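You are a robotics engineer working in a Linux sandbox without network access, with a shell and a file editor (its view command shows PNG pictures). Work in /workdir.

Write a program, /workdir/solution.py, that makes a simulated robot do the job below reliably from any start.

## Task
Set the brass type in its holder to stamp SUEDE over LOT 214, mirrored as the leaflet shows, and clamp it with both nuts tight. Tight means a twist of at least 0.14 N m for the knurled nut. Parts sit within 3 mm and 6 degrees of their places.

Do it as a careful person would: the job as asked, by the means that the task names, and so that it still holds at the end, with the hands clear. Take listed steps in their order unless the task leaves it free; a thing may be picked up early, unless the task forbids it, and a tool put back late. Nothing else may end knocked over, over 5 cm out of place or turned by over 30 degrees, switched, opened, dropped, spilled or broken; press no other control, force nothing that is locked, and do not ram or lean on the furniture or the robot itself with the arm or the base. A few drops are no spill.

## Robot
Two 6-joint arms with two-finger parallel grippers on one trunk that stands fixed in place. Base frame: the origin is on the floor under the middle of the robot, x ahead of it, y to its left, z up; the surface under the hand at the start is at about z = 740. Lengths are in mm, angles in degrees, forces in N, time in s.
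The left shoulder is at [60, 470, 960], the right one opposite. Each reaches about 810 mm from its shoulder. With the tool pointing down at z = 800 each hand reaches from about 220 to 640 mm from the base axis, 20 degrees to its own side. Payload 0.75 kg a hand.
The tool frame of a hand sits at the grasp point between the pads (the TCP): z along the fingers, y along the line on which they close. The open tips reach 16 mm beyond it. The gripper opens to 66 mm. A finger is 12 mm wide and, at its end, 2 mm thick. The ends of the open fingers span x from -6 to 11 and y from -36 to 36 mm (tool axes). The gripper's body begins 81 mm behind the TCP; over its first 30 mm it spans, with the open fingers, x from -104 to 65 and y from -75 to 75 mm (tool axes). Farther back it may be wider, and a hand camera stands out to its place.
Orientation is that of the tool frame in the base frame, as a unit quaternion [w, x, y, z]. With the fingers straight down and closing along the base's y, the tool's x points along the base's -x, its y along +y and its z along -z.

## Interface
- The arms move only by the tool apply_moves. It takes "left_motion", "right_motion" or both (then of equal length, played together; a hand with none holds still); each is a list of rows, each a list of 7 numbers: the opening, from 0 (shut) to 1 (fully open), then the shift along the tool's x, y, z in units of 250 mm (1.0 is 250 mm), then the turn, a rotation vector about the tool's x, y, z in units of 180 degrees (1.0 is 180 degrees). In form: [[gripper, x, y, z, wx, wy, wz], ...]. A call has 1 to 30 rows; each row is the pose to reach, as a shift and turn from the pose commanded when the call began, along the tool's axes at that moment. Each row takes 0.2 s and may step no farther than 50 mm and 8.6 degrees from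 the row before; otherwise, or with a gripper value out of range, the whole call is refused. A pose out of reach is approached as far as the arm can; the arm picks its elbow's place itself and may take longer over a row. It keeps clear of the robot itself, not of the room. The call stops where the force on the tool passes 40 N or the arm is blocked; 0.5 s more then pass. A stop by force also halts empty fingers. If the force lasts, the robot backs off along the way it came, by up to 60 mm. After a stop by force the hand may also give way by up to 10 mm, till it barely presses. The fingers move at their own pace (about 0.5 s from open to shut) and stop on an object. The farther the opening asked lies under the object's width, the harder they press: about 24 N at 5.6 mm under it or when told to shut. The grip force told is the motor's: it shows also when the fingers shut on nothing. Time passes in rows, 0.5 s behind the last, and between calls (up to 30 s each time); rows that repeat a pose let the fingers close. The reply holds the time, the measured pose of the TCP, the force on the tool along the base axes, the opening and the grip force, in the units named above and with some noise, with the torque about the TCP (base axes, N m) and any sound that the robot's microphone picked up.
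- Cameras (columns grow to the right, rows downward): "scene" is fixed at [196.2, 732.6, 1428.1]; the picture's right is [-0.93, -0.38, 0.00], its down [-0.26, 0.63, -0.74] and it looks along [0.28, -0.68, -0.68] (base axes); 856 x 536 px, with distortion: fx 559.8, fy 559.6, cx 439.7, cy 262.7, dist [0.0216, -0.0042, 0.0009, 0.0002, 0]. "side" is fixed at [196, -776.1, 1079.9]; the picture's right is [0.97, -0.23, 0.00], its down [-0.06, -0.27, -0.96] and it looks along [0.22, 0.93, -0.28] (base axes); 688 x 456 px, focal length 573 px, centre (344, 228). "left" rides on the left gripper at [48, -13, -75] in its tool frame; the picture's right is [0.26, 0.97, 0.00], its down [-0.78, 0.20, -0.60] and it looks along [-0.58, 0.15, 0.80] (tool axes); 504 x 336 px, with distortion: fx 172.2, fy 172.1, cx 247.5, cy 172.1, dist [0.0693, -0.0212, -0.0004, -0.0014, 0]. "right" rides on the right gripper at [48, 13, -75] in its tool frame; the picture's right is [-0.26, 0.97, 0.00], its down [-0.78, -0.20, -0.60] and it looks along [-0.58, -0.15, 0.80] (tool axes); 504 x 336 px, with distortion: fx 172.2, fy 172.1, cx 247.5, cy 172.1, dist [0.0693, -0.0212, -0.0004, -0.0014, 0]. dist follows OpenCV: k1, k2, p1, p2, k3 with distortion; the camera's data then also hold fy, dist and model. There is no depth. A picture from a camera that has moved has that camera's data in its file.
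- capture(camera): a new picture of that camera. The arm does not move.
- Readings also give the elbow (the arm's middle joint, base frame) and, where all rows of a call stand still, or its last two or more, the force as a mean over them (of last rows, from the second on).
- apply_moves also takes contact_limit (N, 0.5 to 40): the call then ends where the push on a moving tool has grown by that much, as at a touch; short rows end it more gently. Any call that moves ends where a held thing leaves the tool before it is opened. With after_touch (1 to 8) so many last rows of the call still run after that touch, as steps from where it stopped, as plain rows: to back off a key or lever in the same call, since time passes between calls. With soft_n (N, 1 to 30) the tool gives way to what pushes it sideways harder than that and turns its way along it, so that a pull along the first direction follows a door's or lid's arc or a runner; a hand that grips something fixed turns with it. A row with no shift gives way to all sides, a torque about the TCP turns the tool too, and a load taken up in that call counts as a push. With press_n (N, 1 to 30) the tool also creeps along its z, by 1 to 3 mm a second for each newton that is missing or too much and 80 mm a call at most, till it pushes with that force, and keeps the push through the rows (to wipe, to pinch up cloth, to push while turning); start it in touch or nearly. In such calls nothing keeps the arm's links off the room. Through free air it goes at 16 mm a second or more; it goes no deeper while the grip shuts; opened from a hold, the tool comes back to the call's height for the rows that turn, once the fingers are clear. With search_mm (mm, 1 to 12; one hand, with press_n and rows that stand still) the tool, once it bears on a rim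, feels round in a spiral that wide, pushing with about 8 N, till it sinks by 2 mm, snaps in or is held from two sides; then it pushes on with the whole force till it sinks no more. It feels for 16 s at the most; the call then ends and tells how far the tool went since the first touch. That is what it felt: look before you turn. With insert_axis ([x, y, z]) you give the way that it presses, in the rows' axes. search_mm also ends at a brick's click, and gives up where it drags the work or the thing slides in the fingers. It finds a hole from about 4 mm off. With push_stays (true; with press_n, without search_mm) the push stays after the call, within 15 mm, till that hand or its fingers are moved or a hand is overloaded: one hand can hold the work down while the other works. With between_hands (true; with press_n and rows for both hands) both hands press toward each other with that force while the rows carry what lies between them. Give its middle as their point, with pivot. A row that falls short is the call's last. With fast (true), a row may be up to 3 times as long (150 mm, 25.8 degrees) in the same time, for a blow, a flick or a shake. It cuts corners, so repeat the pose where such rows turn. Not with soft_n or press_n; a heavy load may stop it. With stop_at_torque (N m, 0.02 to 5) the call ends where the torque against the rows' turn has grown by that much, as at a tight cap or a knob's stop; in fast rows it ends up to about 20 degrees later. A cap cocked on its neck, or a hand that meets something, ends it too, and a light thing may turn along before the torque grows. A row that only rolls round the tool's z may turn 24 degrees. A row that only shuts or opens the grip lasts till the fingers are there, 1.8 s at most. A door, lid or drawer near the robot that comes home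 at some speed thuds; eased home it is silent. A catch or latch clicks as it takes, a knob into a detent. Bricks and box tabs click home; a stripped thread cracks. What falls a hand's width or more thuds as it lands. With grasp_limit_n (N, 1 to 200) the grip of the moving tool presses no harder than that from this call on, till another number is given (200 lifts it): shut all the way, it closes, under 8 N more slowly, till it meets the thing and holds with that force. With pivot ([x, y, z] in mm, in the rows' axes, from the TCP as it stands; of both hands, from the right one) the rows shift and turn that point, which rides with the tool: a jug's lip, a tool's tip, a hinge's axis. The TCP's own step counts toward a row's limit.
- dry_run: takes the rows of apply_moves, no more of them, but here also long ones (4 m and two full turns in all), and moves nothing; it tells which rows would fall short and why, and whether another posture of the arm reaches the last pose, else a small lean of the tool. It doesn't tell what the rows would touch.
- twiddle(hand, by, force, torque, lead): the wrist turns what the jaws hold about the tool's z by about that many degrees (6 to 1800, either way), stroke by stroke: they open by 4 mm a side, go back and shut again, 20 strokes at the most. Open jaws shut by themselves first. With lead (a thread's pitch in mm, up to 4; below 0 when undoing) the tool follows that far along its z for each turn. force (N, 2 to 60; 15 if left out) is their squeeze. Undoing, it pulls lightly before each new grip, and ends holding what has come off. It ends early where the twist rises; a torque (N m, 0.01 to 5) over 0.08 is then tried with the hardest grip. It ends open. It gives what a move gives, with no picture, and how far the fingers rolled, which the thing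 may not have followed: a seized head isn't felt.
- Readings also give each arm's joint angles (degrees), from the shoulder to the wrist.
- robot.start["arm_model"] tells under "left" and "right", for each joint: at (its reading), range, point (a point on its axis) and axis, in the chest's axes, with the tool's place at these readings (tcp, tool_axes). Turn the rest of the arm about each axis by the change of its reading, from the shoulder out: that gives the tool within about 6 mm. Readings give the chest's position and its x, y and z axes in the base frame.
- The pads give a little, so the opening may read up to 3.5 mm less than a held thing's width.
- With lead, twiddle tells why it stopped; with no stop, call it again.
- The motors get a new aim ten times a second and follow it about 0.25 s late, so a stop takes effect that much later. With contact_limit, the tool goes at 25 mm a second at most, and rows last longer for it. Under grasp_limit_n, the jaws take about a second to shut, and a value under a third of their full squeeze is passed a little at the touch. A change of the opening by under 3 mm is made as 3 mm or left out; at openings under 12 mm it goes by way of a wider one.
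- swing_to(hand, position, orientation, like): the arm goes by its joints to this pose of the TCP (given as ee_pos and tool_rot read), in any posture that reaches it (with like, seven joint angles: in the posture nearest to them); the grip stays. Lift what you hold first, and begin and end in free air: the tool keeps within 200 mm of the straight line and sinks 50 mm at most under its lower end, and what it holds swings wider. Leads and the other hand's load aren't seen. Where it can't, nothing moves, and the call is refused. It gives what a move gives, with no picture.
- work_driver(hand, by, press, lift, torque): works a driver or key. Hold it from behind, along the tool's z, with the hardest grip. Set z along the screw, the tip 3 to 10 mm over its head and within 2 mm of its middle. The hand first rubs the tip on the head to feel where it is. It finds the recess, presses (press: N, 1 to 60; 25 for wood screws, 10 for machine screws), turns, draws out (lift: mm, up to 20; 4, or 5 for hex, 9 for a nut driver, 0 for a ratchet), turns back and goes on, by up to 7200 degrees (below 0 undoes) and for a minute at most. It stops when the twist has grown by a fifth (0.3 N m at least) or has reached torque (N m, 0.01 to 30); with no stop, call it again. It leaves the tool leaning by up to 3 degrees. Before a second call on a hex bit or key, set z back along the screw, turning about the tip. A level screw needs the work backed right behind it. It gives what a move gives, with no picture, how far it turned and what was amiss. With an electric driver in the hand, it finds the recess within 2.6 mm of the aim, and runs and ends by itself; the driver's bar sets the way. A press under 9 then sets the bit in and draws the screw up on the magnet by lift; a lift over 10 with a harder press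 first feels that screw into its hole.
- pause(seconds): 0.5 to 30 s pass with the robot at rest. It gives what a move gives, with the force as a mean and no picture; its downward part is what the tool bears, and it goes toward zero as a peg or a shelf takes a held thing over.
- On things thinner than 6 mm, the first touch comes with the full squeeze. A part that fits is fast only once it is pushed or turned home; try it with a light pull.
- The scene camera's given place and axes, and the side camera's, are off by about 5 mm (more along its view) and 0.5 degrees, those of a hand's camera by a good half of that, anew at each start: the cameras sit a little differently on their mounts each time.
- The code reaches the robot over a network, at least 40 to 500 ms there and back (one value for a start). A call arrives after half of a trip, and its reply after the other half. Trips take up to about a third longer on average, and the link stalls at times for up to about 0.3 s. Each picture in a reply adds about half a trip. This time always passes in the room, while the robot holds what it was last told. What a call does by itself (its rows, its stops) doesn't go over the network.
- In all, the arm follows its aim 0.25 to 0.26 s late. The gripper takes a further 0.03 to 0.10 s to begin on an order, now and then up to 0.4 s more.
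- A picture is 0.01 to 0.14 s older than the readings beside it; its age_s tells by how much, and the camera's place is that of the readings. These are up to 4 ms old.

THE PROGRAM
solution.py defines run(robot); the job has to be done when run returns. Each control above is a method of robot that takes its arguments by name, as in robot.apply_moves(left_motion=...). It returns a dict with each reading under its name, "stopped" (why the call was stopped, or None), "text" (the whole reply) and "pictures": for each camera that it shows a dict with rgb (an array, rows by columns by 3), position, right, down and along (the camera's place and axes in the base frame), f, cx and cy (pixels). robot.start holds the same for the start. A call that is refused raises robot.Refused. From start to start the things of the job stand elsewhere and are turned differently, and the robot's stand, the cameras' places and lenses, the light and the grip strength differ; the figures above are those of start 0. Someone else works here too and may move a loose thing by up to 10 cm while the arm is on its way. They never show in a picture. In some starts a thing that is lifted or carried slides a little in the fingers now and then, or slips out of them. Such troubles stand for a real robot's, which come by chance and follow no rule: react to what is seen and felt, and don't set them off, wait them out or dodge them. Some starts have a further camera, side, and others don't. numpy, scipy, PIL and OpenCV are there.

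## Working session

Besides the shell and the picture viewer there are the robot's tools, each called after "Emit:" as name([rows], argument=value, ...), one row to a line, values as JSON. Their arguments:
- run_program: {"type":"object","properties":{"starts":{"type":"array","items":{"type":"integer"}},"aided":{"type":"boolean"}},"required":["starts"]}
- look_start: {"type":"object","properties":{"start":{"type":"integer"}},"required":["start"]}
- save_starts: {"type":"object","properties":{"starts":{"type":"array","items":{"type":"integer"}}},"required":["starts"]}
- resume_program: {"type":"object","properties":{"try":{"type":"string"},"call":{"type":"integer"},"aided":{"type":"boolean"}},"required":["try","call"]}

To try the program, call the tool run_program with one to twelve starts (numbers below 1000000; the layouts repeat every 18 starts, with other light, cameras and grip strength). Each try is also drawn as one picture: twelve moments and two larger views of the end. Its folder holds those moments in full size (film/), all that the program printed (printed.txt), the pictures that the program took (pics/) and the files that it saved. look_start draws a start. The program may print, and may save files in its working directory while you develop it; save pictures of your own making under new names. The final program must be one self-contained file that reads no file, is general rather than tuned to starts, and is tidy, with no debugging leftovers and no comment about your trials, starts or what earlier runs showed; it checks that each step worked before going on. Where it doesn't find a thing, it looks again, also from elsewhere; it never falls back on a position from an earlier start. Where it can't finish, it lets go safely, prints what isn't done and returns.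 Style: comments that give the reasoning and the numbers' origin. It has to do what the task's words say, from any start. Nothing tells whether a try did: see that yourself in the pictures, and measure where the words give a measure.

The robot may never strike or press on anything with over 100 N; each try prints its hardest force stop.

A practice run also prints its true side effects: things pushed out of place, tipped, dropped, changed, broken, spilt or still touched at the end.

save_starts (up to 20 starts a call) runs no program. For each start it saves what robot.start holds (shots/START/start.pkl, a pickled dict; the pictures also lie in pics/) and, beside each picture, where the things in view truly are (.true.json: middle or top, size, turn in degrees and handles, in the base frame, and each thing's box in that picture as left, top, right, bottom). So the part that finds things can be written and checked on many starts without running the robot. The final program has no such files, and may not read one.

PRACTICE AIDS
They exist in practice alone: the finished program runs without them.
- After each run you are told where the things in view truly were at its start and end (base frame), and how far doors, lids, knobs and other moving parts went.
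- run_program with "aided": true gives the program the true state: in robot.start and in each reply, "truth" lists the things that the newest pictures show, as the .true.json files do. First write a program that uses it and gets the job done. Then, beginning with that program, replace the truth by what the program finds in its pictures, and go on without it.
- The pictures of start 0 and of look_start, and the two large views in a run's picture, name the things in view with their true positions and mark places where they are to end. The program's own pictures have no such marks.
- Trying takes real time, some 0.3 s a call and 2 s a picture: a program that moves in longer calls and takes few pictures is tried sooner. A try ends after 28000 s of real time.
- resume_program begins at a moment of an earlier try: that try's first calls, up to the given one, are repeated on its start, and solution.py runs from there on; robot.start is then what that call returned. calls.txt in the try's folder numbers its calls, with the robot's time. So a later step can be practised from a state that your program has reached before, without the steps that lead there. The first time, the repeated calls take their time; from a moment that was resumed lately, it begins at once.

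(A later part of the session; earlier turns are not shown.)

```bash
cd /workdir && cat src/40_shapes.py src/45_fit.py src/50_find.py src/55_layout.py
```

```text
# ---------------------------------------------------------------- shapes

def outline_marks(outline, z, spacing):
    """Points along a closed outline at height z, each with the outline's direction there."""
    corners = np.c_[outline, np.full(len(outline), z)]
    return np.vstack([line_marks(a, b, spacing) for a, b in zip(corners, np.roll(corners, -1, 0))])


def line_marks(a, b, spacing):
    a, b = np.asarray(a, float), np.asarray(b, float)
    count = max(round(norm(b - a) / spacing), 1)
    return np.c_[a + np.outer((np.arange(count) + 0.5) / count, b - a), [unit(b - a)] * count]


def rectangle(x0, x1, y0, y1):
    return np.array([[x0, y0], [x1, y0], [x1, y1], [x0, y1]], float)


def circle(diameter, x=0.0, y=0.0, corners=20):
    a = np.arange(corners) * 2 * np.pi / corners
    return np.c_[x + np.cos(a) * diameter / 2, y + np.sin(a) * diameter / 2]


class Prism:
    """A convex outline (anticlockwise) drawn up from z0 to z1."""

    def __init__(self, outline, z0, z1):
        self.outline, self.z0, self.z1 = outline, z0, z1
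        self.corners = np.vstack([np.c_[outline, np.full(len(outline), z)] for z in (z0, z1)])
        sides = unit(np.roll(outline, -1, 0) - outline)[:, ::-1] * [1, -1]
        self.normals = np.vstack([np.c_[sides, np.zeros(len(sides))], Z, -Z])
        self.offsets = (self.corners @ self.normals.T).max(0)

    def edges(self, spacing):
        uprights = self.outline if len(self.outline) == 4 else []
        return np.vstack([outline_marks(self.outline, z, spacing) for z in (self.z0, self.z1)]
                         + [line_marks([*c, self.z0], [*c, self.z1], spacing) for c in uprights])

    def distance(self, points):
        """Beyond the nearest face; negative inside."""
        return (points @ self.normals.T - self.offsets).max(-1)

    def hides(self, points, eye):
        """Whether the lines of sight from the eye to the points pass through the solid."""
        room, rate = self.offsets - 0.15 - points @ self.normals.T, (eye - points) @ self.normals.T
        reach = room / np.where(abs(rate) < 1e-9, 1e-9, rate)
        return np.where(rate < 0, reach, 0).max(1) < np.where(rate >= 0, reach, 1).min(1)


class Shape:
    """Convex parts, and marks (point and direction) on the edges that a picture shows."""

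    def __init__(self, parts, marks):
        self.parts, self.marks = parts, np.vstack(marks)
        self.corners = np.vstack([part.corners for part in parts])

    def distance(self, points):
        return np.min([part.distance(points) for part in self.parts], axis=0)

    def hides(self, points, eye):
        return np.any([part.hides(points, eye) for part in self.parts], axis=0)


def box(x0, x1, y0, y1, z0, z1):
    return Prism(rectangle(x0, x1, y0, y1), z0, z1)


# Each sort's width (mm) and its mirrored glyph, traced from close pictures: outlines in tenths
# of a mm about the middle of the face, holes after a "/". B and 7 are spares, known only so
# that they are not taken for something else.
SORTS = {
    "S": (20, "-13,67 -41,56 -42,26 -19,36 -4,40 12,37 16,30 8,21 -21,6 -39,-8 -47,-25 -48,-37 "
              "-40,-52 -25,-62 0,-68 18,-67 46,-54 46,-22 21,-38 7,-42 -9,-40 -15,-32 -7,-20 "
              "24,-4 40,9 47,23 48,35 41,49 28,59 11,66"),
    "U": (22, "-70,67 -70,-17 -68,-32 -55,-50 -28,-64 0,-67 28,-64 55,-50 68,-32 70,-17 70,67 "
              "38,67 37,-21 28,-34 0,-40 -28,-34 -37,-21 -38,67"),
    "E": (19, "49,67 -49,67 -49,40 15,40 15,13 -47,13 -47,-12 15,-12 15,-41 -50,-41 -50,-67 49,-67"),
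    "D": (22, "75,67 3,67 -22,62 -48,50 -64,36 -75,11 -75,-11 -62,-38 -43,-54 -17,-64 10,-67 75,-67"
              "/41,40 -4,39 -26,31 -41,12 -41,-12 -26,-30 -2,-39 41,-41"),
    "L": (15, "51,67 17,67 17,-41 -52,-41 -52,-67 51,-67"),
    "O": (18, "0,67 -30,62 -54,48 -70,26 -76,0 -70,-26 -54,-48 -30,-62 0,-67 30,-62 54,-48 70,-26 "
              "76,0 70,26 54,48 30,62/0,41 -23,35 -40,20 -46,0 -40,-20 -23,-35 0,-41 23,-35 40,-20 "
              "46,0 40,20 23,35"),
    "T": (16, "-67,67 -67,41 -17,41 -17,-67 17,-67 17,41 67,41 67,67"),
    "2": (15, "50,54 24,66 1,67 -15,63 -34,50 -43,30 -41,11 -31,-10 -6,-41 -53,-41 -53,-67 55,-67 "
              "55,-58 8,-10 -5,7 -8,18 -5,32 8,38 24,36 50,19"),
    "1": (12, "-18,67 -18,-67 18,-67 18,67"),
    "4": (17, "-41,67 -41,0 -57,-2 -57,-27 -41,-28 -41,-67 -6,-67 -6,-28 58,-27 58,-11 -23,67"
              "/-7,14 7,-1 -7,-1"),
    "B": (21, "57,67 -5,67 -22,64 -40,51 -46,35 -38,8 -54,-7 -59,-26 -52,-48 -36,-60 -12,-67 57,-67"
              "/24,-12 -12,-12 -24,-26 -15,-39 24,-41/24,40 -3,40 -12,28 -2,15 24,14"),
    "7": (15, "-54,67 -54,59 17,-67 47,-56 -8,41 54,41 54,67"),
}
GLYPHS = {name: [np.array([p.split(",") for p in loop.split()], float) / 10
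                 for loop in outlines.split("/")] for name, (_, outlines) in SORTS.items()}
WIDTH = {"spacer": 9, **{name: width for name, (width, _) in SORTS.items()}}

# All further sizes were measured in pictures located on the grid.
BODY, FOOT, FOOT_HEIGHT, FACE = 16.0, 22.0, 7.8, 12.7       # FACE: glyph over a type's middle
NUT, NUT_HEIGHT = 22.0, 9.0
BAR_WIDTH, BAR_HEIGHT, STUD_X, STUD_HEIGHT = 20.6, 5.0, 82.0, 14.0
HOLDER_TOP, POCKET_END, POCKET_DEPTH, ROW_Y = MAT_Z + 23.7, 51.7, 8.0, 19.3
BOARD_TOP = MAT_Z + 10


def piece_shape(width, bottom, top, glyph=()):
    """A body on a wider foot, x along the row. Bevels make it look 0.2 mm smaller all round."""
    x, body, foot, step = width / 2 - 0.2, BODY / 2 - 0.2, FOOT / 2 - 0.2, bottom + FOOT_HEIGHT
    parts = [box(-x, x, -foot, foot, bottom, step), box(-x, x, -body, body, step, top)]
    marks = np.vstack([part.edges(1.8) for part in parts])
    marks = marks[(abs(marks[:, 2] - step) > 0.01) | (abs(marks[:, 1]) > body - 0.01)]
    return Shape(parts, [marks] + [outline_marks(loop, FACE, 0.9) for loop in glyph])


def nut_shape():
    disc = Prism(circle(NUT - 0.4), -NUT_HEIGHT / 2, NUT_HEIGHT / 2)
    return Shape([disc], [disc.edges(1.8)] + [outline_marks(circle(6.2), z, 1) for z in (disc.z0, disc.z1)])


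def bar_shape():
    bar = box(-95, 95, -BAR_WIDTH / 2, BAR_WIDTH / 2, -BAR_HEIGHT / 2, BAR_HEIGHT / 2)
    return Shape([bar], [bar.edges(4)] + [outline_marks(circle(7, x), bar.z1, 1) for x in (-STUD_X, STUD_X)])


def holder_shape():
    """Origin on top, between the studs; the red stripe lies toward -y."""
    block = box(-98, 98, -45.7, 39.5, MAT_Z - HOLDER_TOP, 0)
    studs = [Prism(circle(5.6, x, corners=12), 0, STUD_HEIGHT) for x in (-STUD_X, STUD_X)]
    marks = [outline_marks(block.outline, 0, 4), outline_marks(rectangle(-40, 40, -42.7, -35.7), 0.3, 1.5)]
    marks += [outline_marks(rectangle(-POCKET_END, POCKET_END, y - 11.75, y + 11.75), 0, 4)
              for y in (-ROW_Y, ROW_Y)]
    return Shape([block] + studs, marks + [outline_marks(stud.outline, stud.z1, 2) for stud in studs])


SHAPES = {name: piece_shape(WIDTH[name], -13, 10.6, GLYPHS[name]) for name in SORTS}
SHAPES.update(spacer=piece_shape(9, -10, 9.8), nut=nut_shape(), bar=bar_shape(), holder=holder_shape())
BLANKS = {width: piece_shape(width, -13, 10.6) for width in (12, 15, 17, 19, 22)}


class Thing:
    """A shape at a pose. A type whose glyph has not been read yet is named "type"."""

    def __init__(self, name, T, shape=None, score=1.0):
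        self.name, self.T, self.shape, self.score = name, T, shape or SHAPES[name], score
        self.kind = "type" if name in SORTS else name

    @property
    def at(self):
        return self.T[:3, 3]

    @property
    def corners(self):
        return apply(self.T, self.shape.corners)

    @property
    def solids(self):
        return [apply(self.T, part.corners) for part in self.shape.parts]

    def moved(self, by):
        return Thing(self.name, by @ self.T, self.shape, self.score)

    def distance(self, points):
        return self.shape.distance(apply(inv(self.T), points))

    def hides(self, points, eye):
        return self.shape.hides(apply(inv(self.T), points), apply(inv(self.T), eye))

    def beside(self, xy):
        """How far points lie outside its outline from above; negative inside."""
        outline = Prism(cv2.convexHull(np.float32(self.corners[:, :2]))[:, 0].astype(float), 0, 1)
        return (xy @ outline.normals[:-2, :2].T - outline.offsets[:-2]).max(-1)


# ---------------------------------------------------------------- fitting shapes to pictures

def edge_offsets(view, shape, T, reach):
    """For each visible mark: how far the strongest nearby edge lies from it (px), how clear
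    that edge is (0 to 1), the mark's place, and its pixel shift per mm of movement."""
    marks = shape.marks[~shape.hides(shape.marks[:, :3], apply(inv(T), view.eye))]
    points = apply(T, marks[:, :3])
    uv = view.pixels(points)
    keep = view.sees(uv)
    points, uv, marks = points[keep], uv[keep], marks[keep]
    if len(points) < 4:
        return np.zeros(0), np.zeros(0), np.zeros((0, 3)), np.zeros((0, 3))
    shifts = (view.pixels(points[:, None] + 0.1 * np.eye(3)) - uv[:, None]) / 0.1
    along = unit(np.einsum("ni,nij->nj", marks[:, 3:] @ T[:3, :3].T, shifts))
    normal = along[:, ::-1] * [1, -1]
    steps = np.arange(-reach - 1.5, reach + 1.6, 0.5)
    line = uv[:, None] + steps[:, None] * normal[:, None]
    colour = sum(sample(view.tone, line + k * along[:, None]) for k in (-1, 0, 1)) / 3
    contrast = norm(colour[:, 4:] - colour[:, :-4], axis=-1) * view.sees(line[:, 2:-2])
    steps, middle = steps[3:-3], contrast[:, 1:-1]
    peaks = middle * (middle >= contrast[:, :-2]) * (middle >= contrast[:, 2:])
    best = np.argmax(peaks * np.exp(-(steps / reach) ** 2), axis=1)
    rows = np.arange(len(best))
    before, top, after = (contrast[rows, best + k] for k in range(3))
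    offset = steps[best] + 0.25 * (before - after) / np.minimum(before - 2 * top + after, -1e-6)
    clarity = peaks[rows, best] ** 2 / (peaks[rows, best] ** 2 + 2.0 ** 2)
    return offset.clip(-reach, reach), clarity, points, np.einsum("nij,nj->ni", shifts, normal)


# How far a pose may be off: mm along three axes, then degrees about them.
FLAT, LOOSE = (4, 4, 0.1, 0.1, 0.1, 12), (4, 4, 3, 12, 12, 12)


def refine(views, shape, T, freedom, reaches=(6, 5, 4, 3, 2, 2), axes=None):
    """Moves a shape onto the edges in the views; returns its pose and how well they match.

    `freedom` counts in the shape's own axes unless others are given.
    """
    start, R = T, T[:3, :3] if axes is None else axes
    spread = np.maximum(np.r_[freedom[:3], rad(freedom[3:])], 1e-5)
    for reach in reaches:
        offset, clarity, points, gain = map(np.concatenate, zip(
            *(edge_offsets(view, shape, T, reach) for view in views)))
        if len(offset) < 10:
            return start, 0.0
        J = np.c_[gain @ R, np.cross(points - T[:3, 3], gain) @ R]
        moved = np.r_[(T - start)[:3, 3] @ R, turn_of(T[:3, :3] @ start[:3, :3].T) @ R]
        step = np.zeros(6)
        for _ in range(3):
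            w = clarity / (1 + ((offset - J @ step) / (0.4 * reach)) ** 2) ** 2
            step = np.linalg.solve((J.T * w) @ J + np.diag(spread ** -2),
                                   J.T @ (w * offset) - moved / spread ** 2)
        T = pose(T[:3, 3] + R @ step[:3], turn(R @ step[3:]) @ T[:3, :3])
    return T, np.mean(clarity * np.exp(-(offset - J @ step) ** 2 / 1.5))


# ---------------------------------------------------------------- finding things from above

class Plan:
    """A raster over the table; rows run along y, columns along x."""

    def __init__(self, low, high, cell):
        self.cell = cell
        self.xy = np.stack(np.meshgrid(*(np.arange(a, b, cell) for a, b in zip(low, high))), -1)

    def at_height(self, z):
        return np.dstack([self.xy, np.full(self.xy.shape[:2], z)])

    def painted(self, views, material, z, screen=None):
        """The share of a material at height z; near and steep views count most."""
        points, total, weight = self.at_height(z), 0, 1e-12
        for view in views:
            uv, sight = view.pixels(points), view.eye - points
            w = view.sees(uv) * (100 * sight[..., 2] / (sight ** 2).sum(-1)) ** 4
            if screen:
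                w *= ~screen.hides(points.reshape(-1, 3), view.eye).reshape(w.shape)
            total, weight = total + w * sample(view.classes[material], uv), weight + w
        return (total / weight / 255).astype(np.float32)

    def mean_over(self, shares, outline):
        """For each cell, the mean of the shares within an outline about it."""
        half = int(abs(outline).max() / self.cell) + 1
        kernel = np.zeros((2 * half + 1, 2 * half + 1), np.uint8)
        cv2.fillPoly(kernel, [np.int32((outline / self.cell + half) * 16)], 1, shift=4)
        return cv2.filter2D(shares, -1, np.float32(kernel / kernel.sum()), borderType=cv2.BORDER_CONSTANT)

    def best_place(self, patches, yaws, allowed, z):
        """The pose at which patches (shares, weight, x0, x1, y0, y1) sum highest, and that sum."""
        best = -np.inf, None
        for degrees in yaws:
            R = about(Z, degrees)
            score = allowed * sum(weight * self.mean_over(shares, rectangle(*span) @ R[:2, :2].T)
                                  for shares, weight, *span in patches)
            if score.max() > best[0]:
                best = score.max(), pose([*self.xy.reshape(-1, 2)[score.argmax()], z], R)
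        return best[::-1]

    def spots(self, layers, allowed, least):
        """Places, best first, where a patch the size of a piece stands out in one of the layers."""
        score = 0
        for shares in layers:
            inner, middle, outer = (self.mean_over(shares, circle(d)) for d in (16, 40, 50))
            score = np.maximum(score, inner - (outer * 50 ** 2 - middle * 40 ** 2) / (50 ** 2 - 40 ** 2))
        score = cv2.GaussianBlur(score, (0, 0), 3 / self.cell)
        peaks = allowed & (score > least) & (score == ndimage.maximum_filter(score, int(24 / self.cell)))
        return list(self.xy[peaks][np.argsort(-score[peaks])])


def windows(image, size):
    """All size x size cuts of a square image, one to a row, and each one's offset in cells."""
    cuts = np.lib.stride_tricks.sliding_window_view(image, (size, size))
    steps = np.arange(len(cuts)) - (len(cuts) - 1) / 2
    return np.float32(cuts.reshape(-1, size * size)), np.stack(np.meshgrid(steps, steps), -1).reshape(-1, 2)


def square(size, cell):
    steps = (np.arange(size) - (size - 1) / 2) * cell
    return np.dstack([*np.meshgrid(steps, steps), np.zeros((size, size))])


# ---- types, by their glyphs

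def face_picture(views, T, size, cell):
    """How pale the plane of a type's face is, averaged over the views that show it."""
    points, total, weight = apply(T, square(size, cell) + FACE * Z), 0, 1e-9
    for view in views:
        uv, sight = view.pixels(points), view.eye - T[:3, 3]
        w = view.sees(uv) * max(100 * sight @ T[:3, 2] / (sight @ sight), 0) ** 4
        total, weight = total + w * (sample(view.rgb, uv) @ [0, 1, -0.6]), weight + w
    return total / weight


@functools.lru_cache(None)
def stencil(name, degrees, size, cell):
    """A glyph with zero mean and unit norm over its face, and that face."""
    R, drawn = about(Z, degrees)[:2, :2], []
    for loops in (GLYPHS[name], [rectangle(0.9 - WIDTH[name] / 2, WIDTH[name] / 2 - 0.9, -7.3, 7.3)]):
        fine = np.zeros((6 * size, 6 * size), np.float32)
        cv2.fillPoly(fine, [np.int32((loop @ R.T / cell + size / 2) * 6) for loop in loops], 1)
        drawn.append(cv2.resize(cv2.GaussianBlur(fine, (0, 0), 2 / cell), (size, size),
                                interpolation=cv2.INTER_AREA).ravel())
    glyph, face = drawn[0], np.float32(drawn[1] > 0.5)
    return unit((glyph - glyph @ face / face.sum()) * face), face


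def likeness(cuts, choices, size, cell):
    """Correlation of each cut with each (name, degrees); faint pictures count less."""
    glyphs, faces = (np.array(a).T for a in zip(*(stencil(*c, size, cell) for c in choices)))
    area = faces.sum(0)
    return cuts @ glyphs / np.sqrt(cuts ** 2 @ faces - (cuts @ faces) ** 2 / area + 5 ** 2 * area)


def glyph_match(views, name, T):
    return likeness(face_picture(views, T, 56, 0.4).reshape(1, -1), [(name, 0)], 56, 0.4).item()


def read_face(views, T, yaws, freedom):
    """The type whose face lies in the plane of T's and within 9 mm of it, scored by its glyph."""
    choices = [(name, degrees) for name in SORTS for degrees in yaws]
    cuts, offsets = windows(face_picture(views, T, 56, 0.75), 32)
    scores = likeness(cuts, choices, 32, 0.75)
    found = []
    for k in np.argsort(-scores.max(0))[:6]:
        name, degrees = choices[k]
        guess = T @ pose([*offsets[scores[:, k].argmax()] * 0.75, 0], about(Z, degrees))
        for flip in (0, 180) if name == "S" else (0,):      # an S nearly fits upside down
            fitted = refine(views, SHAPES[name], guess @ pose(R=about(Z, flip)), freedom, (3, 2, 2, 2))[0]
            found.append(Thing(name, fitted, score=glyph_match(views, name, fitted)))
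    return max(found, key=lambda thing: thing.score)


# ---- anything in any posture, by its outline

def resting_ups(shape):
    """The directions, in its own axes, that point up when a shape lies on a flat top."""
    if len(shape.parts) == 1:
        return [Z, X]
    foot, body = shape.parts
    return [Z, X, unit(np.array([0, body.z1 - foot.z1, -(FOOT - BODY) / 2])), -Z]


def resting(shape, up, xy, ground, degrees=0):
    """The pose with that direction up and the lowest point on the ground."""
    axis = np.cross(up, Z) if abs(up[2]) < 0.999 else X
    R = about(Z, degrees) @ turn(unit(axis) * np.arccos(np.clip(up[2], -1, 1)))
    return pose([*xy, ground - (shape.corners @ up).min()], R)


def leaning_ups(shape):
    """Further directions, about 22 degrees apart; a half turn about z changes no outline."""
    if len(shape.parts) == 1:
        return [about(Y, a) @ Z for a in (22, 45, 68)]
    return [about(Z, b) @ about(Y, a) @ Z for a, count in ((22, 3), (45, 6), (68, 8), (90, 8), (112, 8), (135, 4))
            for b in np.arange(count) * 180 / count]


def colours(views, thing):
    """The share of each material on a thing, over the views that show it."""
    points = np.vstack([solid.mean(0) + k * (solid - solid.mean(0)) for solid in thing.solids for k in (0.4, 0.7)])
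    pixels = [view.pixels(points) for view in views]
    pixels = [(view, uv[view.sees(uv)]) for view, uv in zip(views, pixels)]
    count = 255 * max(sum(len(uv) for _, uv in pixels), 1)
    return {material: sum(sample(view.classes[material], uv).sum() for view, uv in pixels if len(uv)) / count
            for material in views[0].classes}


def looks_like(views, thing):
    share = colours(views, thing)
    return {"type": share["gold"] > 0.15 and share["brass"] > 0.4,
            "nut": share["black"] > 0.45 and share["gold"] < 0.15,
            "spacer": share["grey"] > 0.2 and share["gold"] < 0.15,
            "bar": max(share["blue"], share["mat"]) > 0.6}[thing.kind]


def outline_scores(views, shape, material, poses):
    """How well each pose's outline, shifted by up to 10 mm, covers the material; and the shifts."""
    centre, size, cell, scores = poses[0][:3, 3], 48, 1.25, 0
    corners = [np.array([apply(T, part.corners) for T in poses]) for part in shape.parts]
    bar = 0.3 if material == "grey" else 0.5        # the spacer's sides mirror the mat
    for view in views:
        uv, eye = view.pixels(square(size + 16, cell) + centre), view.eye - centre
        shares = (sample(view.classes[material], uv) / 255 - bar) * view.sees(uv)
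        cuts, offsets = windows(shares * unit(eye)[2], size)
        drawn = np.zeros((len(poses), size, size), np.uint8)
        for part in corners:
            sight = part - view.eye
            flat = (eye[:2] - sight[..., :2] * eye[2] / sight[..., 2:]) / cell + (size - 1) / 2
            for canvas, points in zip(drawn, np.int32(flat * 16)):
                cv2.fillConvexPoly(canvas, cv2.convexHull(points), 1, shift=4)
        scores = scores + cuts @ np.float32(drawn.reshape(len(poses), -1).T)
    return scores, offsets * cell


def find_posture(views, name, xy, grounds):
    """A nut, the spacer or an unread type near xy, however it lies; scored by its edges."""
    shapes = list(BLANKS.values()) if name == "type" else [SHAPES[name]]
    material = {"type": "brass", "spacer": "grey", "nut": "black"}[name]
    typical, found = shapes[len(shapes) // 2], []
    for ups, keep in ((resting_ups(typical), 5), (leaning_ups(typical), 4)):
        level = len(ups) == len(resting_ups(typical))
        poses = [resting(typical, up, xy, ground, degrees)
                 for ground in grounds for up in ups for degrees in range(0, 360, 15)]
        scores, offsets = outline_scores(views, typical, material, poses)
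        chosen = []
        for k in np.argsort(-scores.max(0)):
            guess = shifted(poses[k], [*offsets[scores[:, k].argmax()], 0])
            if all(abs(guess[:3, :3] - T[:3, :3])[:, 2].max() > 0.3 or abs(guess[2, 3] - T[2, 3]) > 8
                   or (name != "nut" and abs(guess[:3, 0] @ T[:3, 0]) < 0.92) for T in chosen):
                chosen.append(guess)
                if len(chosen) == keep:
                    break
        for guess, shape in itertools.product(chosen, shapes):
            up = guess[2, :3]
            guess = shifted(guess, Z * ((typical.corners @ up).min() - (shape.corners @ up).min()))
            T, score = refine(views, shape, guess, FLAT if level else LOOSE, axes=np.eye(3))
            found.append(Thing(name, T, shape, score * (1 if level else 0.85)))
    return max(found, key=lambda thing: thing.score)


# ---------------------------------------------------------------- the bench's layout

def leaflet_shape():
    """An A3 sheet that leans back by 16 degrees, as a wedge: x back, y up, z along its edge."""
    wedge = Prism(np.array([[-4.0, 0], [140, 0], [140, 300], [78, 300]]), -213, 213)
    return Shape([wedge], [wedge.edges(50)])


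class Layout:
    """The mat and what stays where it is on it, found in pictures from above."""

    def __init__(self, views):
        eyes = np.array([view.eye for view in views])
        plan = Plan(eyes.min(0)[:2] - [120, 200], eyes.max(0)[:2] + [420, 200], 2.0)
        x, y = plan.xy.transpose(2, 0, 1)

        mat = plan.painted(views, "mat", MAT_Z)
        parts, _ = ndimage.label(ndimage.binary_opening(mat > 0.6, iterations=2))
        areas = np.bincount(parts.ravel())
        cells = plan.xy[(areas[parts] > 0.1 * areas[1:].max(initial=0)) & (parts > 0)]
        if len(cells) < 10000:
            raise Trouble("the mat is not in view")
        self.low, self.high = np.percentile(cells, [0.3, 99.7], axis=0) + [[-1], [1]]
        self.middle = (self.low + self.high) / 2
        on_mat = (abs(plan.xy - self.middle) < (self.high - self.low) / 2).all(-1)

        # The leaflet's white front edge is 420 mm long, with mat before it and at both ends.
        paper = plan.painted(views, "grey", MAT_Z + 3)
        front, score = plan.best_place(
            [(paper, 1, 0, 14, -210, 210), (paper, -1, -12, 0, -210, 210),
             (paper, -0.25, 0, 14, 210, 230), (paper, -0.25, 0, 14, -230, -210)],
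            np.arange(-15, 15.1), on_mat & (x > self.middle[0]), MAT_Z)
        if score < 0.4:
            raise Trouble("the leaflet is not in view")
        self.leaflet = Thing("leaflet", front @ pose(R=about(X, 90)), leaflet_shape())
        self.front = front

        wood = plan.painted(views, "wood", BOARD_TOP, self.leaflet)
        self.boards = []
        for side in (1, -1):
            T, score = plan.best_place([(wood, 1, -55, 55, -106, 106)], np.arange(-15, 15.1),
                                       on_mat & ((y - self.middle[1]) * side > 0), BOARD_TOP)
            if score > 0.6:
                board = box(-55, 55, -106, 106, MAT_Z - BOARD_TOP, 0)
                shape = Shape([board], [outline_marks(board.outline, 0, 5)])
                self.boards.append(Thing("board", refine(views, shape, T, FLAT)[0], shape))

        # The wall, and the neighbours' places: low things in front, their leaflets behind.
        (x0, y0), (x1, y1) = self.low, self.high
        blocks = [box(x1, x1 + 300, y0 - 600, y1 + 600, 0, 2000)]
        for start, end in ((y0 - 600, y0 - 75), (y1 + 55, y1 + 600)):
            blocks += [box(x0, x1, start, end, 0, MAT_Z + 60), box(x0 + 300, x1, start, end, 0, MAT_Z + 320)]
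        self.fixtures = [self.leaflet, *self.boards,
                         *(Thing("room", np.eye(4), Shape([b], [b.edges(999)])) for b in blocks)]

    def workspace(self, plan, beyond=0):
        """The cells on the mat, or just beside it, that the leaflet leaves free."""
        local = apply(inv(self.front), plan.at_height(MAT_Z))
        return ((plan.xy > self.low + [6, -beyond]).all(-1) & (plan.xy < self.high - [30, -beyond]).all(-1)
                & ((local[..., 0] < -12) | (abs(local[..., 1]) > 220)))

    def inside_board(self, xy):
        """How far points lie within a board's outline; negative outside."""
        return np.max([-board.beside(xy) for board in self.boards] + [np.full(np.shape(xy)[:-1], -99)], axis=0)

    def find_holder(self, views):
        plan = Plan(self.low, self.high, 2.0)
        red, grey = (plan.painted(views, name, HOLDER_TOP, self.leaflet) for name in ("red", "grey"))
        T, score = plan.best_place([(red, 1, -40, 40, -43, -35), (grey, 0.5, -95, 95, -30, 38)],
                                   range(0, 360, 5), self.workspace(plan), HOLDER_TOP)
        T, match = refine(views, SHAPES["holder"], T, FLAT)
        return Thing("holder", T, score=match) if score > 0.6 else None

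    def find_bar(self, views):
        plan = Plan(self.low, self.high, 2.0)
        z = MAT_Z + 18.5                # on its rest
        blue = plan.painted(views, "blue", z, self.leaflet)
        T, score = plan.best_place([(blue, 2, -95, 95, -10, 10), (blue, -1, -105, 105, -20, 20)],
                                   range(0, 180, 3), self.workspace(plan), z)
        T, match = refine(views, SHAPES["bar"], T, FLAT)
        return Thing("bar", T, score=match) if score > 0.4 else None
```

```bash
cd /workdir && cat src/60_bench.py src/65_plan.py
```

```text
# ---------------------------------------------------------------- moving about and looking

TRAVEL_Z = MAT_Z + 48       # 6 mm over the tallest loose thing: type set in the holder
STOCK = {"type": 13, "nut": 2, "spacer": 1}     # 11 sorts for the job and 2 spares


class Bench:
    """Both arms and what is known of the things on the table."""

    def __init__(self, robot):
        self.robot = robot
        self.arms = [Arm(robot, "left"), Arm(robot, "right")]
        self.layout = self.holder = self.rest = None
        self.loose = []         # types, spacer, bar and nuts that lie about
        self.fitted = []        # what is in or on the holder
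        self.active = None      # the one arm that is not parked
        self.held = None        # what it holds, posed in its tool frame
        self.random = np.random.default_rng(0)

    # ---- keeping clear

    def obstacles(self, skip=()):
        things = [*self.layout.fixtures, self.holder, self.rest, *self.loose, *self.fitted]
        return [thing for thing in things if thing and thing not in skip]

    def room(self, poses, gap, skip=(), load=None, floor=MAT_Z):
        """The least clearance (mm, up to 20) of the hand and its load at each of the tool poses."""
        local, extra = hand_points(gap)
        if load is not None:
            local, extra = np.vstack([local, load]), np.r_[extra, np.zeros(len(load))]
        poses = np.reshape(poses, (-1, 4, 4))
        points = local @ poses[:, :3, :3].transpose(0, 2, 1) + poses[:, None, :3, 3]
        least = (points[..., 2] - extra).min(1) - floor
        low, high = points.min((0, 1)), points.max((0, 1))
        for thing in self.obstacles(skip):
            a, b = thing.corners.min(0) - 26, thing.corners.max(0) + 26
            if (a < high).all() and (b > low).all():
                rows, columns = np.nonzero(((points > a) & (points < b)).all(-1))
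                np.minimum.at(least, rows, thing.distance(points[rows, columns]) - extra[columns])
        return np.minimum(least, 20)

    def grounds(self, xy):
        """The heights on which something at about xy may rest."""
        board, holder = self.layout.inside_board(xy), -self.holder.beside(xy)
        return ([MAT_Z] * int(max(board, holder) < 12) + [BOARD_TOP] * int(board > -12)
                + [HOLDER_TOP] * int(holder > -8) + [HOLDER_TOP - POCKET_DEPTH] * int(holder > 8))

    def free_spots(self, moving):
        """Places with room for a piece and the fingers, closest together where both arms reach."""
        layout = self.layout
        xy = Plan(layout.low + 35, layout.high - 35, 8.0).xy.reshape(-1, 2)
        others = [thing for thing in self.obstacles([moving]) if thing.name != "board"]
        depth = layout.inside_board(xy)
        xy = xy[(np.min([thing.beside(xy) for thing in others], 0) > 32) & ((depth > 22) | (depth < -30))]
        reach = np.max([norm(xy - arm.shoulder[:2], axis=1) for arm in self.arms], 0)
        spots = []
        for point in xy[np.argsort(reach)]:
            if len(spots) < 12 and all(norm(point - spot[:2]) > 36 + 6 * len(spots) for spot in spots):
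                spots.append(np.array([*point, self.grounds(point)[0]]))
        return spots

    def load_points(self):
        return self.held and apply(self.held.T, self.held.shape.marks[::3, :3])

    def hover(self, T, load=None, gap=OPEN):
        """The pose straight over T from which the hand may travel."""
        points = hand_points(gap)[0] if load is None else np.vstack([hand_points(gap)[0], load])
        return shifted(T, Z * max(TRAVEL_Z + 4 - apply(T, points)[:, 2].min(), 0))

    def use(self, arm):
        if self.active not in (None, arm):
            self.park(self.active)
        self.active = arm

    def park(self, arm):
        """Out to its own side, clear of the other arm and of the job."""
        goal = pose([270, arm.side * 410, 930], DOWN)
        if self.layout:
            self.travel(arm, goal, OPEN, ease=False)
        else:
            arm.swing(arm.joints_for(goal), OPEN, ease=False)
        self.active = None

    def travel(self, arm, goal, opening=None, ease=True):
        """Goes to a pose in free air by the lowest clear way, so that a slipping load falls little."""
        self.use(arm)
        load, gap = self.load_points(), max(arm.gap, opening or 0)
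        start = arm.tool
        ends = self.room([start, goal], gap, load=load, floor=TRAVEL_Z - 6)
        for back, lift in itertools.product((0, 60, 140), (0, 15, 35, 70, 120)):
            A, B = (shifted(T, lift * Z + back * unit(np.array([250, arm.shoulder[1] / 2, T[2, 3]]) - T[:3, 3]))
                    for T in (start, goal))
            if min(arm.slack(A) - min(arm.slack(start), 0), arm.slack(B)) < -2:
                continue
            legs = [arm.swing_path(arm.joints_for(A), arm.joints_for(B))]
            if lift or back:
                legs = [arm.line_path(start, A, 30), *legs, arm.line_path(B, goal, 25)]
            path = np.vstack(legs)
            if np.isnan(path).any():
                continue
            poses = np.array([arm.tool_at(q) for q in path])
            clear = self.room(poses, gap, load=load, floor=TRAVEL_Z - 6)
            if clear.min() > min(6, ends.min() - 1) and arm.slack(poses).min() > min(arm.slack(start), 0) - 2:
                return arm.follow(path, opening, ease)
        raise Trouble("no clear way for the arm")

    # ---- pictures

    def look_at(self, target, distance=110, earlier=()):
        """A picture of a point from about that far, from another side than the earlier views."""
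        count, options = 1500, []
        for arm in self.arms:
            uniform = self.random.uniform
            R = Rotation.from_euler("zyz", np.c_[uniform(-180, 180, count), uniform(0, 42, count),
                                                 uniform(-180, 180, count)], True).as_matrix() @ DOWN
            # The fingers hide the picture's lower half.
            ray = np.c_[uniform(-0.5, 0.5, count), uniform(-0.62, -0.3, count), np.ones(count)]
            ray = np.einsum("nij,nj->ni", R @ arm.camera[:3, :3], unit(ray))
            far = distance * uniform(1, 2, count)
            poses = np.tile(np.eye(4), (count, 1, 1))
            poses[:, :3, :3], poses[:, :3, 3] = R, target - ray * far[:, None] - R @ arm.camera[:3, 3]
            cost = (1.5 * far / distance + 6 * (ray[:, 2] + 0.85) ** 2 + 0.5 * (arm is not self.active)
                    + 0.3 * abs(arm.joints_for(poses) - arm.q).max(1))
            for view in earlier:
                cost += 2 * np.exp(-np.sum((ray - unit(target - view.eye)) ** 2, 1) / 0.3)
            usable = (arm.slack(poses) > 3) & (poses[:, 2, 3] > TRAVEL_Z + 18) & (ray[:, 2] < -0.55)
            options += [(cost[k], arm, poses[k]) for k in np.flatnonzero(usable)]
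        for _, arm, T in sorted(options, key=lambda option: option[0])[:300]:
            if self.room(T, OPEN, floor=TRAVEL_Z - 6) > 8:
                self.travel(arm, T, OPEN)
                return arm.look()
        raise Trouble("no place to look from")

    def look_round(self, target, distance, count, views=()):
        views = list(views)
        for _ in range(count):
            views.append(self.look_at(target, distance, views))
        return views

    def mat_middle(self):
        """Roughly where the mat lies sideways, from the first pictures."""
        ys = []
        for arm in self.arms:
            view = View(self.robot.start["pictures"][arm.name], arm.gains)
            pixels = np.argwhere(view.classes["mat"])[::20, ::-1]
            if len(pixels):
                rays = unit(view.rays(pixels)) @ view.T[:3, :3].T
                rays = rays[rays[:, 2] < -0.4]
                ys.extend(view.eye[1] + rays[:, 1] * (MAT_Z - view.eye[2]) / rays[:, 2])
        return np.percentile(ys, [1, 99]).mean() if ys else 0.0

    def sweep(self, arm, middle):
        """Pictures of an arm's half of the mat; the turns of the wrist also calibrate the arm."""
        self.use(arm)
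        views = []
        for x, out, z, spin, lean in ((340, 330, 890, 0, 0), (390, 300, 880, 25, 25), (420, 250, 870, 100, 0),
                                      (350, 190, 880, -20, 0), (400, 150, 890, -35, 25), (330, 40, 880, 20, 0),
                                      (400, 30, 900, 0, 25), (410, 140, 870, -90, 10), (420, 320, 870, -140, 0)):
            T = pose([x, middle + arm.side * out, z], about(Z, spin * arm.side) @ about(Y, -lean) @ DOWN)
            for _ in range(14):
                if arm.slack(T) > 1:
                    arm.swing(arm.joints_for(T), OPEN, ease=False)
                    views.append(arm.look())
                    break
                T = shifted(T, 15 * unit((arm.shoulder - T[:3, 3]) * [1, 1, 0]))
        if len(arm.sightings) < 4:
            raise Trouble(f"the {arm.name} camera cannot make out the mat's grid")
        for view in views:
            arm.place(view)
        return views

    def survey(self):
        """Calibrates the arms, maps the table and takes stock."""
        left, right = self.arms
        middle = self.mat_middle()
        for arm in self.arms:
            arm.resync()
        self.park(right)
        first = self.sweep(left, middle)
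        right.fit[13:15] = left.fit[13:15]
        second = self.sweep(right, middle)
        self.agree(first, second)
        views = first + second
        self.layout = Layout(views)
        self.find_fixed(views)
        for y in (self.layout.low[1] + 90, self.layout.high[1] - 90):       # beside the leaflet
            views.append(self.look_at(np.array([self.layout.high[0] - 130, y, MAT_Z]), 190))
        self.take_stock(views)

    def agree(self, first, second):
        """The grid repeats every 50 mm: shifts the right arm's frame to where both see the same."""
        eyes = np.array([view.eye[:2] for view in first + second]).mean(0)
        plan = Plan(eyes - [100, 250], eyes + [300, 250], 5.0)
        a, b = ([plan.painted(views, name, MAT_Z + 10) for name in ("wood", "red", "gold", "blue")]
                for views in (first, second))
        steps = max(itertools.product((-1, 0, 1), repeat=2),
                    key=lambda s: np.sum(a * np.roll(b, (10 * s[1], 10 * s[0]), (1, 2))))
        self.arms[1].fit[13:15] += 50 * np.array(steps)
        for view in second:
            self.arms[1].place(view)

    def find_fixed(self, views):
        self.holder = self.layout.find_holder(views)
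        bar = self.layout.find_bar(views)
        if not self.holder or not bar:
            raise Trouble("the holder or the bar is not in view")
        self.loose = [bar]
        rest = box(-104, 104, -20, 20, -18.5, -14), box(-60, 60, -20, 20, -18.5, -2.5)
        self.rest = Thing("rest", bar.T, Shape(rest, [rest[0].edges(50)]))

    # ---- taking stock

    def read_upright(self, views, xy):
        thing = max((read_face(views, pose([*xy, ground + 13]), range(0, 360, 10), FLAT)
                     for ground in self.grounds(xy)), key=lambda thing: thing.score)
        return thing if thing.score > 0.9 else None

    def recognise(self, views, kind, xy):
        """What the views show of that kind near xy, or None."""
        thing = kind == "type" and self.read_upright(views, xy)
        if thing:
            return thing
        thing = find_posture(views, kind, xy, self.grounds(xy))
        if kind == "type":
            read = read_face(views, thing.T, (0, 180), (2, 2, 2, 5, 5, 5))
            if read.score > 0.85:
                return read
        return thing if thing.score > 0.27 and looks_like(views, thing) else None

    def inspect(self, kind, xy):
        """Looks closely, from further sides as long as there is doubt."""
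        views = []
        for count in (2, 1, 1):
            views = self.look_round(np.array([*xy, MAT_Z + 14]), 110, count, views)
            thing = self.recognise(views, kind, xy)
            if thing and (thing.score > 0.9 or (len(views) > 2 and thing.score > 0.4)):
                break
        return thing

    def note(self, thing):
        """Adds a thing to the stock, in place of what was thought to be there."""
        self.loose = [other for other in self.loose if norm(other.at - thing.at) > 11] + [thing]

    def take_stock(self, views):
        plan = Plan(self.layout.low - [30, 80], self.layout.high + [0, 80], 2.0)
        free = self.layout.workspace(plan, 45)
        for thing in (self.holder, self.rest):
            free &= thing.beside(plan.xy) > 5
        def painted(material, z):
            return plan.painted(views, material, MAT_Z + z, self.layout.leaflet)
        spots = {"type": plan.spots([(painted("gold", 12) + painted("brass", 12)) / 2], free, 0.1),
                 "nut": plan.spots([painted("black", z) for z in (5, 15)], free, 0.15),
                 "spacer": plan.spots([painted("grey", z) for z in (9, 20, 30)], free, 0.06)}
        for xy in [xy for xy in spots["type"] if self.unclaimed(xy)][:self.lacking("type") + 6]:
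            near = sorted(views, key=lambda view: norm(view.eye - [*xy, MAT_Z]))
            near = [view for view in near if view.sees(view.pixels([[*xy, MAT_Z + 20]]))[0]][:4]
            thing = near and self.read_upright(near, xy)
            if thing:
                self.note(thing)
        for kind in ("nut", "type", "spacer"):
            fresh = [xy for xy in spots[kind] if self.unclaimed(xy)]
            for xy in fresh[:self.lacking(kind) + 5]:
                thing = self.lacking(kind) > 0 and self.unclaimed(xy) and self.inspect(kind, xy)
                if thing:
                    self.note(thing)

    def search(self, thing):
        """Looks for a thing round the place where it was."""
        if thing in self.loose:
            self.loose.remove(thing)
        self.take_stock(self.look_round(np.array([*thing.at[:2], MAT_Z]), 170, 3))

    def unclaimed(self, xy):
        return all(thing.beside(xy) > 5 for thing in self.loose)

    def lacking(self, kind):
        return STOCK[kind] - sum(thing.kind == kind for thing in self.loose + self.fitted)


# ---------------------------------------------------------------- planning how to move a thing

LEANS = np.arange(0, 360, 7.5)      # the directions of approach about a line of closing
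APPROACH, RELEASE = 12.0, 7.0       # how much wider than a thing the fingers come and go
EXTRA_MOVE = 3.0                    # the cost of a move; a lean of 30 degrees costs 1
# Places of the fingertips against the middle of a pinch: to the side of it, and past it.
FINGERTIPS = np.array(list(itertools.product((0, -2, 2, -4, 4), (0,), (4.5, 3.2, 2, 0.5, -1))))
LOOSE_HOLD = (FINGERTIPS[:, 0] / 7) ** 2 + ((4.5 - FINGERTIPS[:, 2]) / 6) ** 2


def pinches(thing):
    """Where the pads may take a thing: line of closing, middle and width, in its own axes."""
    if thing.name == "nut":
        return [(about(Z, a) @ Y, 0 * Z, NUT) for a in range(0, 360, 20)]
    if thing.name == "bar":         # in balance; held off its middle it droops and slips out
        return [(s * Y, 0 * Z, BAR_WIDTH) for s in (1, -1)]
    body = thing.shape.parts[1]
    middle, width = Z * (body.z0 + body.z1) / 2, 2 * body.outline[1, 0] + 0.4
    return [(s * axis, middle, size) for axis, size in ((Y, BODY), (X, width)) for s in (1, -1)]


class Move(NamedTuple):
    """An arm takes a thing at the tool pose `grasp` and brings it to `target`."""

    arm: Arm
    grasp: np.ndarray       # in the thing's axes, like the line of closing
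    line: np.ndarray
    width: float
    target: np.ndarray
    rest: np.ndarray        # where the thing comes to rest from there
    final: bool


class Planner:
    """The cheapest chain of moves that takes a thing to one of its goals.

    Far places can be reached only with a leaning hand, and a piece that lies on its side must
    be stood up, so a thing may have to be put down on a free spot and taken anew. The states
    are its present pose, the goals and a set of such resting poses; a grip joins two states if
    it is within reach at both. Clearances are checked only along the best chain.
    """

    def __init__(self, bench, thing, goals, lean_cost=1.0, holds=None):
        self.bench, self.thing = bench, thing
        self.states = np.array([thing.T, *goals, *self.resting_poses()])
        self.final = np.isin(np.arange(len(self.states)), 1 + np.arange(len(goals)))
        self.grips = [(arm, pose(middle, np.array([np.cross(Z, axis), axis, -Z]).T @ about(Y, lean)), width)
                      for arm in bench.arms for axis, middle, width in holds or pinches(thing) for lean in LEANS]
        self.frames = np.array([frame for _, frame, _ in self.grips])
        self.checked = {}

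        level = self.costs(self.states, np.eye(3))
        self.take, self.put = level.copy(), level.copy()
        self.roll, self.tip = np.zeros(len(self.grips)), np.zeros(level.shape)
        # Taken a little askew, a thing turns flat to the pads.
        for degrees in (-16, -12, -8, -4, 4, 8, 12, 16) if thing.name == "bar" else (-12, 12):
            cost = self.costs(self.states[:1], about(X, degrees))[0] + abs(degrees) / (2 if thing.name == "bar" else 12)
            self.roll[cost < self.take[0]], self.take[0] = degrees, np.minimum(cost, self.take[0])
        # Put down tipped about the line of closing, it falls onto its base, if that leaves
        # 8 degrees to toppling. The tool then stands as for a neighbouring lean.
        size = np.ptp(thing.shape.corners, axis=0)
        limit = deg(np.arctan2(np.where(abs(self.frames[:, 1, 1]) > 0.5, size[0], size[1]), size[2])) - 8
        for steps in range(-6, 7):
            cost = np.roll(level.reshape(-1, len(LEANS)), -steps, 1).reshape(level.shape) + abs(steps) / 2
            better = (cost < self.put) & (abs(steps) * LEANS[1] <= limit) & ~self.final[:, None]
            self.tip[better], self.put[better] = steps * LEANS[1], cost[better]
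        self.put[0] = np.inf
        self.put[self.final] *= lean_cost
        if not goals:                   # it is only to be stood up, anywhere
            self.final[1:] = self.states[1:, 2, 2] > 0.99
        self.take[0] += [0.2 * (arm is not bench.active) for arm, _, _ in self.grips]

    def resting_poses(self):
        if self.thing.name == "bar":
            return []
        shape = self.thing.shape
        if self.thing.name == "nut":
            ups, yaws = [Z, -Z], range(0, 360, 20)
        else:
            _, end, side, _ = resting_ups(shape)
            ups = [Z, end, -end, side, side * [1, -1, 1]] if tilt(self.thing.T) > 20 else [Z]
            yaws = range(0, 360, 30)
        return [resting(shape, up, spot[:2], spot[2], degrees)
                for spot in self.bench.free_spots(self.thing) for up in ups for degrees in yaws]

    def costs(self, states, twist):
        """For each state and grip, with the tool turned by `twist`: lean and nearness of limits."""
        T = states[:, None] @ (self.frames @ pose(R=twist) @ pose([-PAD_X, 0, 3 - TIP]))
        cost = np.full(T.shape[:2], np.inf)
        for arm in self.bench.arms:
            steep = (T[..., 2, 2] < -np.cos(rad(53))) & [grip[0] is arm for grip in self.grips]
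            low = T[steep]
            slack = arm.slack(np.array([low, pose(45 * Z) @ low, low @ pose(-45 * Z)])).min(0)
            palm = (low[:, 2, :3] @ PALM_CORNERS.T).min(1) + low[:, 2, 3] - MAT_Z
            lean = deg(np.arccos(-low[:, 2, 2].clip(-1, 1)))
            cost[steep] = np.where((slack > 0) & (palm > 7),
                                   (lean / 30) ** 2 + ramp(slack, 10, 0) + 2 * ramp(palm, 25, 7), np.inf)
        return cost

    def best_chain(self):
        """(from, grip, to) for each move, by value iteration; empty if there is none."""
        to_go = np.where(self.final, 0, np.inf)
        for _ in range(5):
            holding = (self.put + to_go[:, None]).min(0)
            to_go = np.where(self.final, 0, (self.take + holding).min(1) + EXTRA_MOVE)
        chain, state = [], 0
        while np.isfinite(to_go[0]) and not self.final[state]:
            grip = np.argmin(self.take[state] + holding)
            chain.append((state, grip, np.argmin(self.put[:, grip] + to_go)))
            state = chain[-1][2]
        return chain

    def target(self, state, grip):
        T, corners = self.states[state], self.thing.shape.corners
        R = about((T @ self.frames[grip])[:3, 1], self.tip[state, grip]) @ T[:3, :3]
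        return pose(T[:3, 3] + Z * ((corners @ T[2, :3]).min() - (corners @ R[2]).min()), R)

    def grasps(self, grip, askew):
        """The tool's poses in the thing's axes for each of the fingertips' places."""
        frame = self.frames[grip]
        if self.thing.name == "bar":
            # No finger fits between bar and type, so the tips end flush with its underside.
            pads = apply(frame, finger_points(BAR_WIDTH, np.arange(8))[0].reshape(-1, 3) - [PAD_X, 0, TIP])
            pads[:, 2] -= (lowest := pads[:, 2].min() + BAR_HEIGHT / 2 - 0.3)
            frame = shifted(frame, [frame[0, 3] - pads[pads[:, 2] < BAR_HEIGHT / 2, 0].mean(), 0, -lowest])
        frame = frame @ pose(R=about(X, self.roll[grip] * askew))
        if self.thing.name == "bar":
            return np.array([frame @ pose([-PAD_X, 0, -TIP])] * len(FINGERTIPS))
        return frame @ [pose(place - [PAD_X, 0, TIP]) for place in FINGERTIPS]

    def crowding(self, taking, state, grip):
        """What each place of the fingertips costs at one end of a move; the best is charged once."""
        if (taking, state, grip) not in self.checked:
            width, grasps = self.grips[grip][2], self.grasps(grip, taking and state == 0)
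            poses = (self.states[state] if taking else self.target(state, grip)) @ grasps
            wide = width + (APPROACH if taking else RELEASE)
            fingers = finger_points(width + 3, range(0, 24, 2)).reshape(-1, 3)
            usable = np.array([self.thing.shape.distance(apply(T, fingers)).min() > 1.4
                               for T in self.grasps(grip, False)])       # off the piece's own foot
            if self.thing.name == "nut":                                 # on the wrist's axis
                usable &= FINGERTIPS[:, 0] == PAD_X
            room = np.where(usable, 20.0, 0)
            # The open hand comes and goes along its fingers, the loaded one straight up and down.
            for height, (way, gap) in itertools.product((0, 7, 18, 35), ((-poses[0, :3, 2], wide), (Z, width + 2))):
                if (room > 0.6).any():
                    raised = pose(way * height) @ poses[room > 0.6]
                    room[room > 0.6] = np.minimum(room[room > 0.6], self.bench.room(raised, gap, [self.thing]))
            cost = np.where(room > 0.6, 2 * ramp(room, 3, 0) ** 2, np.inf) + LOOSE_HOLD
            (self.take if taking else self.put)[state, grip] += max(cost.min() - 0.3, 0)
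            self.checked[taking, state, grip] = cost
        return self.checked[taking, state, grip]

    def first_move(self):
        while len(self.checked) < 1500:
            chain, known = self.best_chain(), len(self.checked)
            if not chain:
                break
            costs = [self.crowding(True, start, grip) + self.crowding(False, end, grip)
                     for start, grip, end in chain]
            blocked = [link for link, cost in zip(chain, costs) if np.isinf(cost.min())]
            if len(self.checked) == known and blocked:      # each end is free, but not for one hold
                self.put[blocked[0][2], blocked[0][1]] = np.inf
            elif len(self.checked) == known:
                _, grip, end = chain[0]
                arm, frame, width = self.grips[grip]
                return Move(arm, self.grasps(grip, True)[costs[0].argmin()], frame[:3, 1], width,
                            self.target(end, grip), self.states[end], self.final[end])
        raise Trouble(f"no way was found to move the {self.thing.name}")
```

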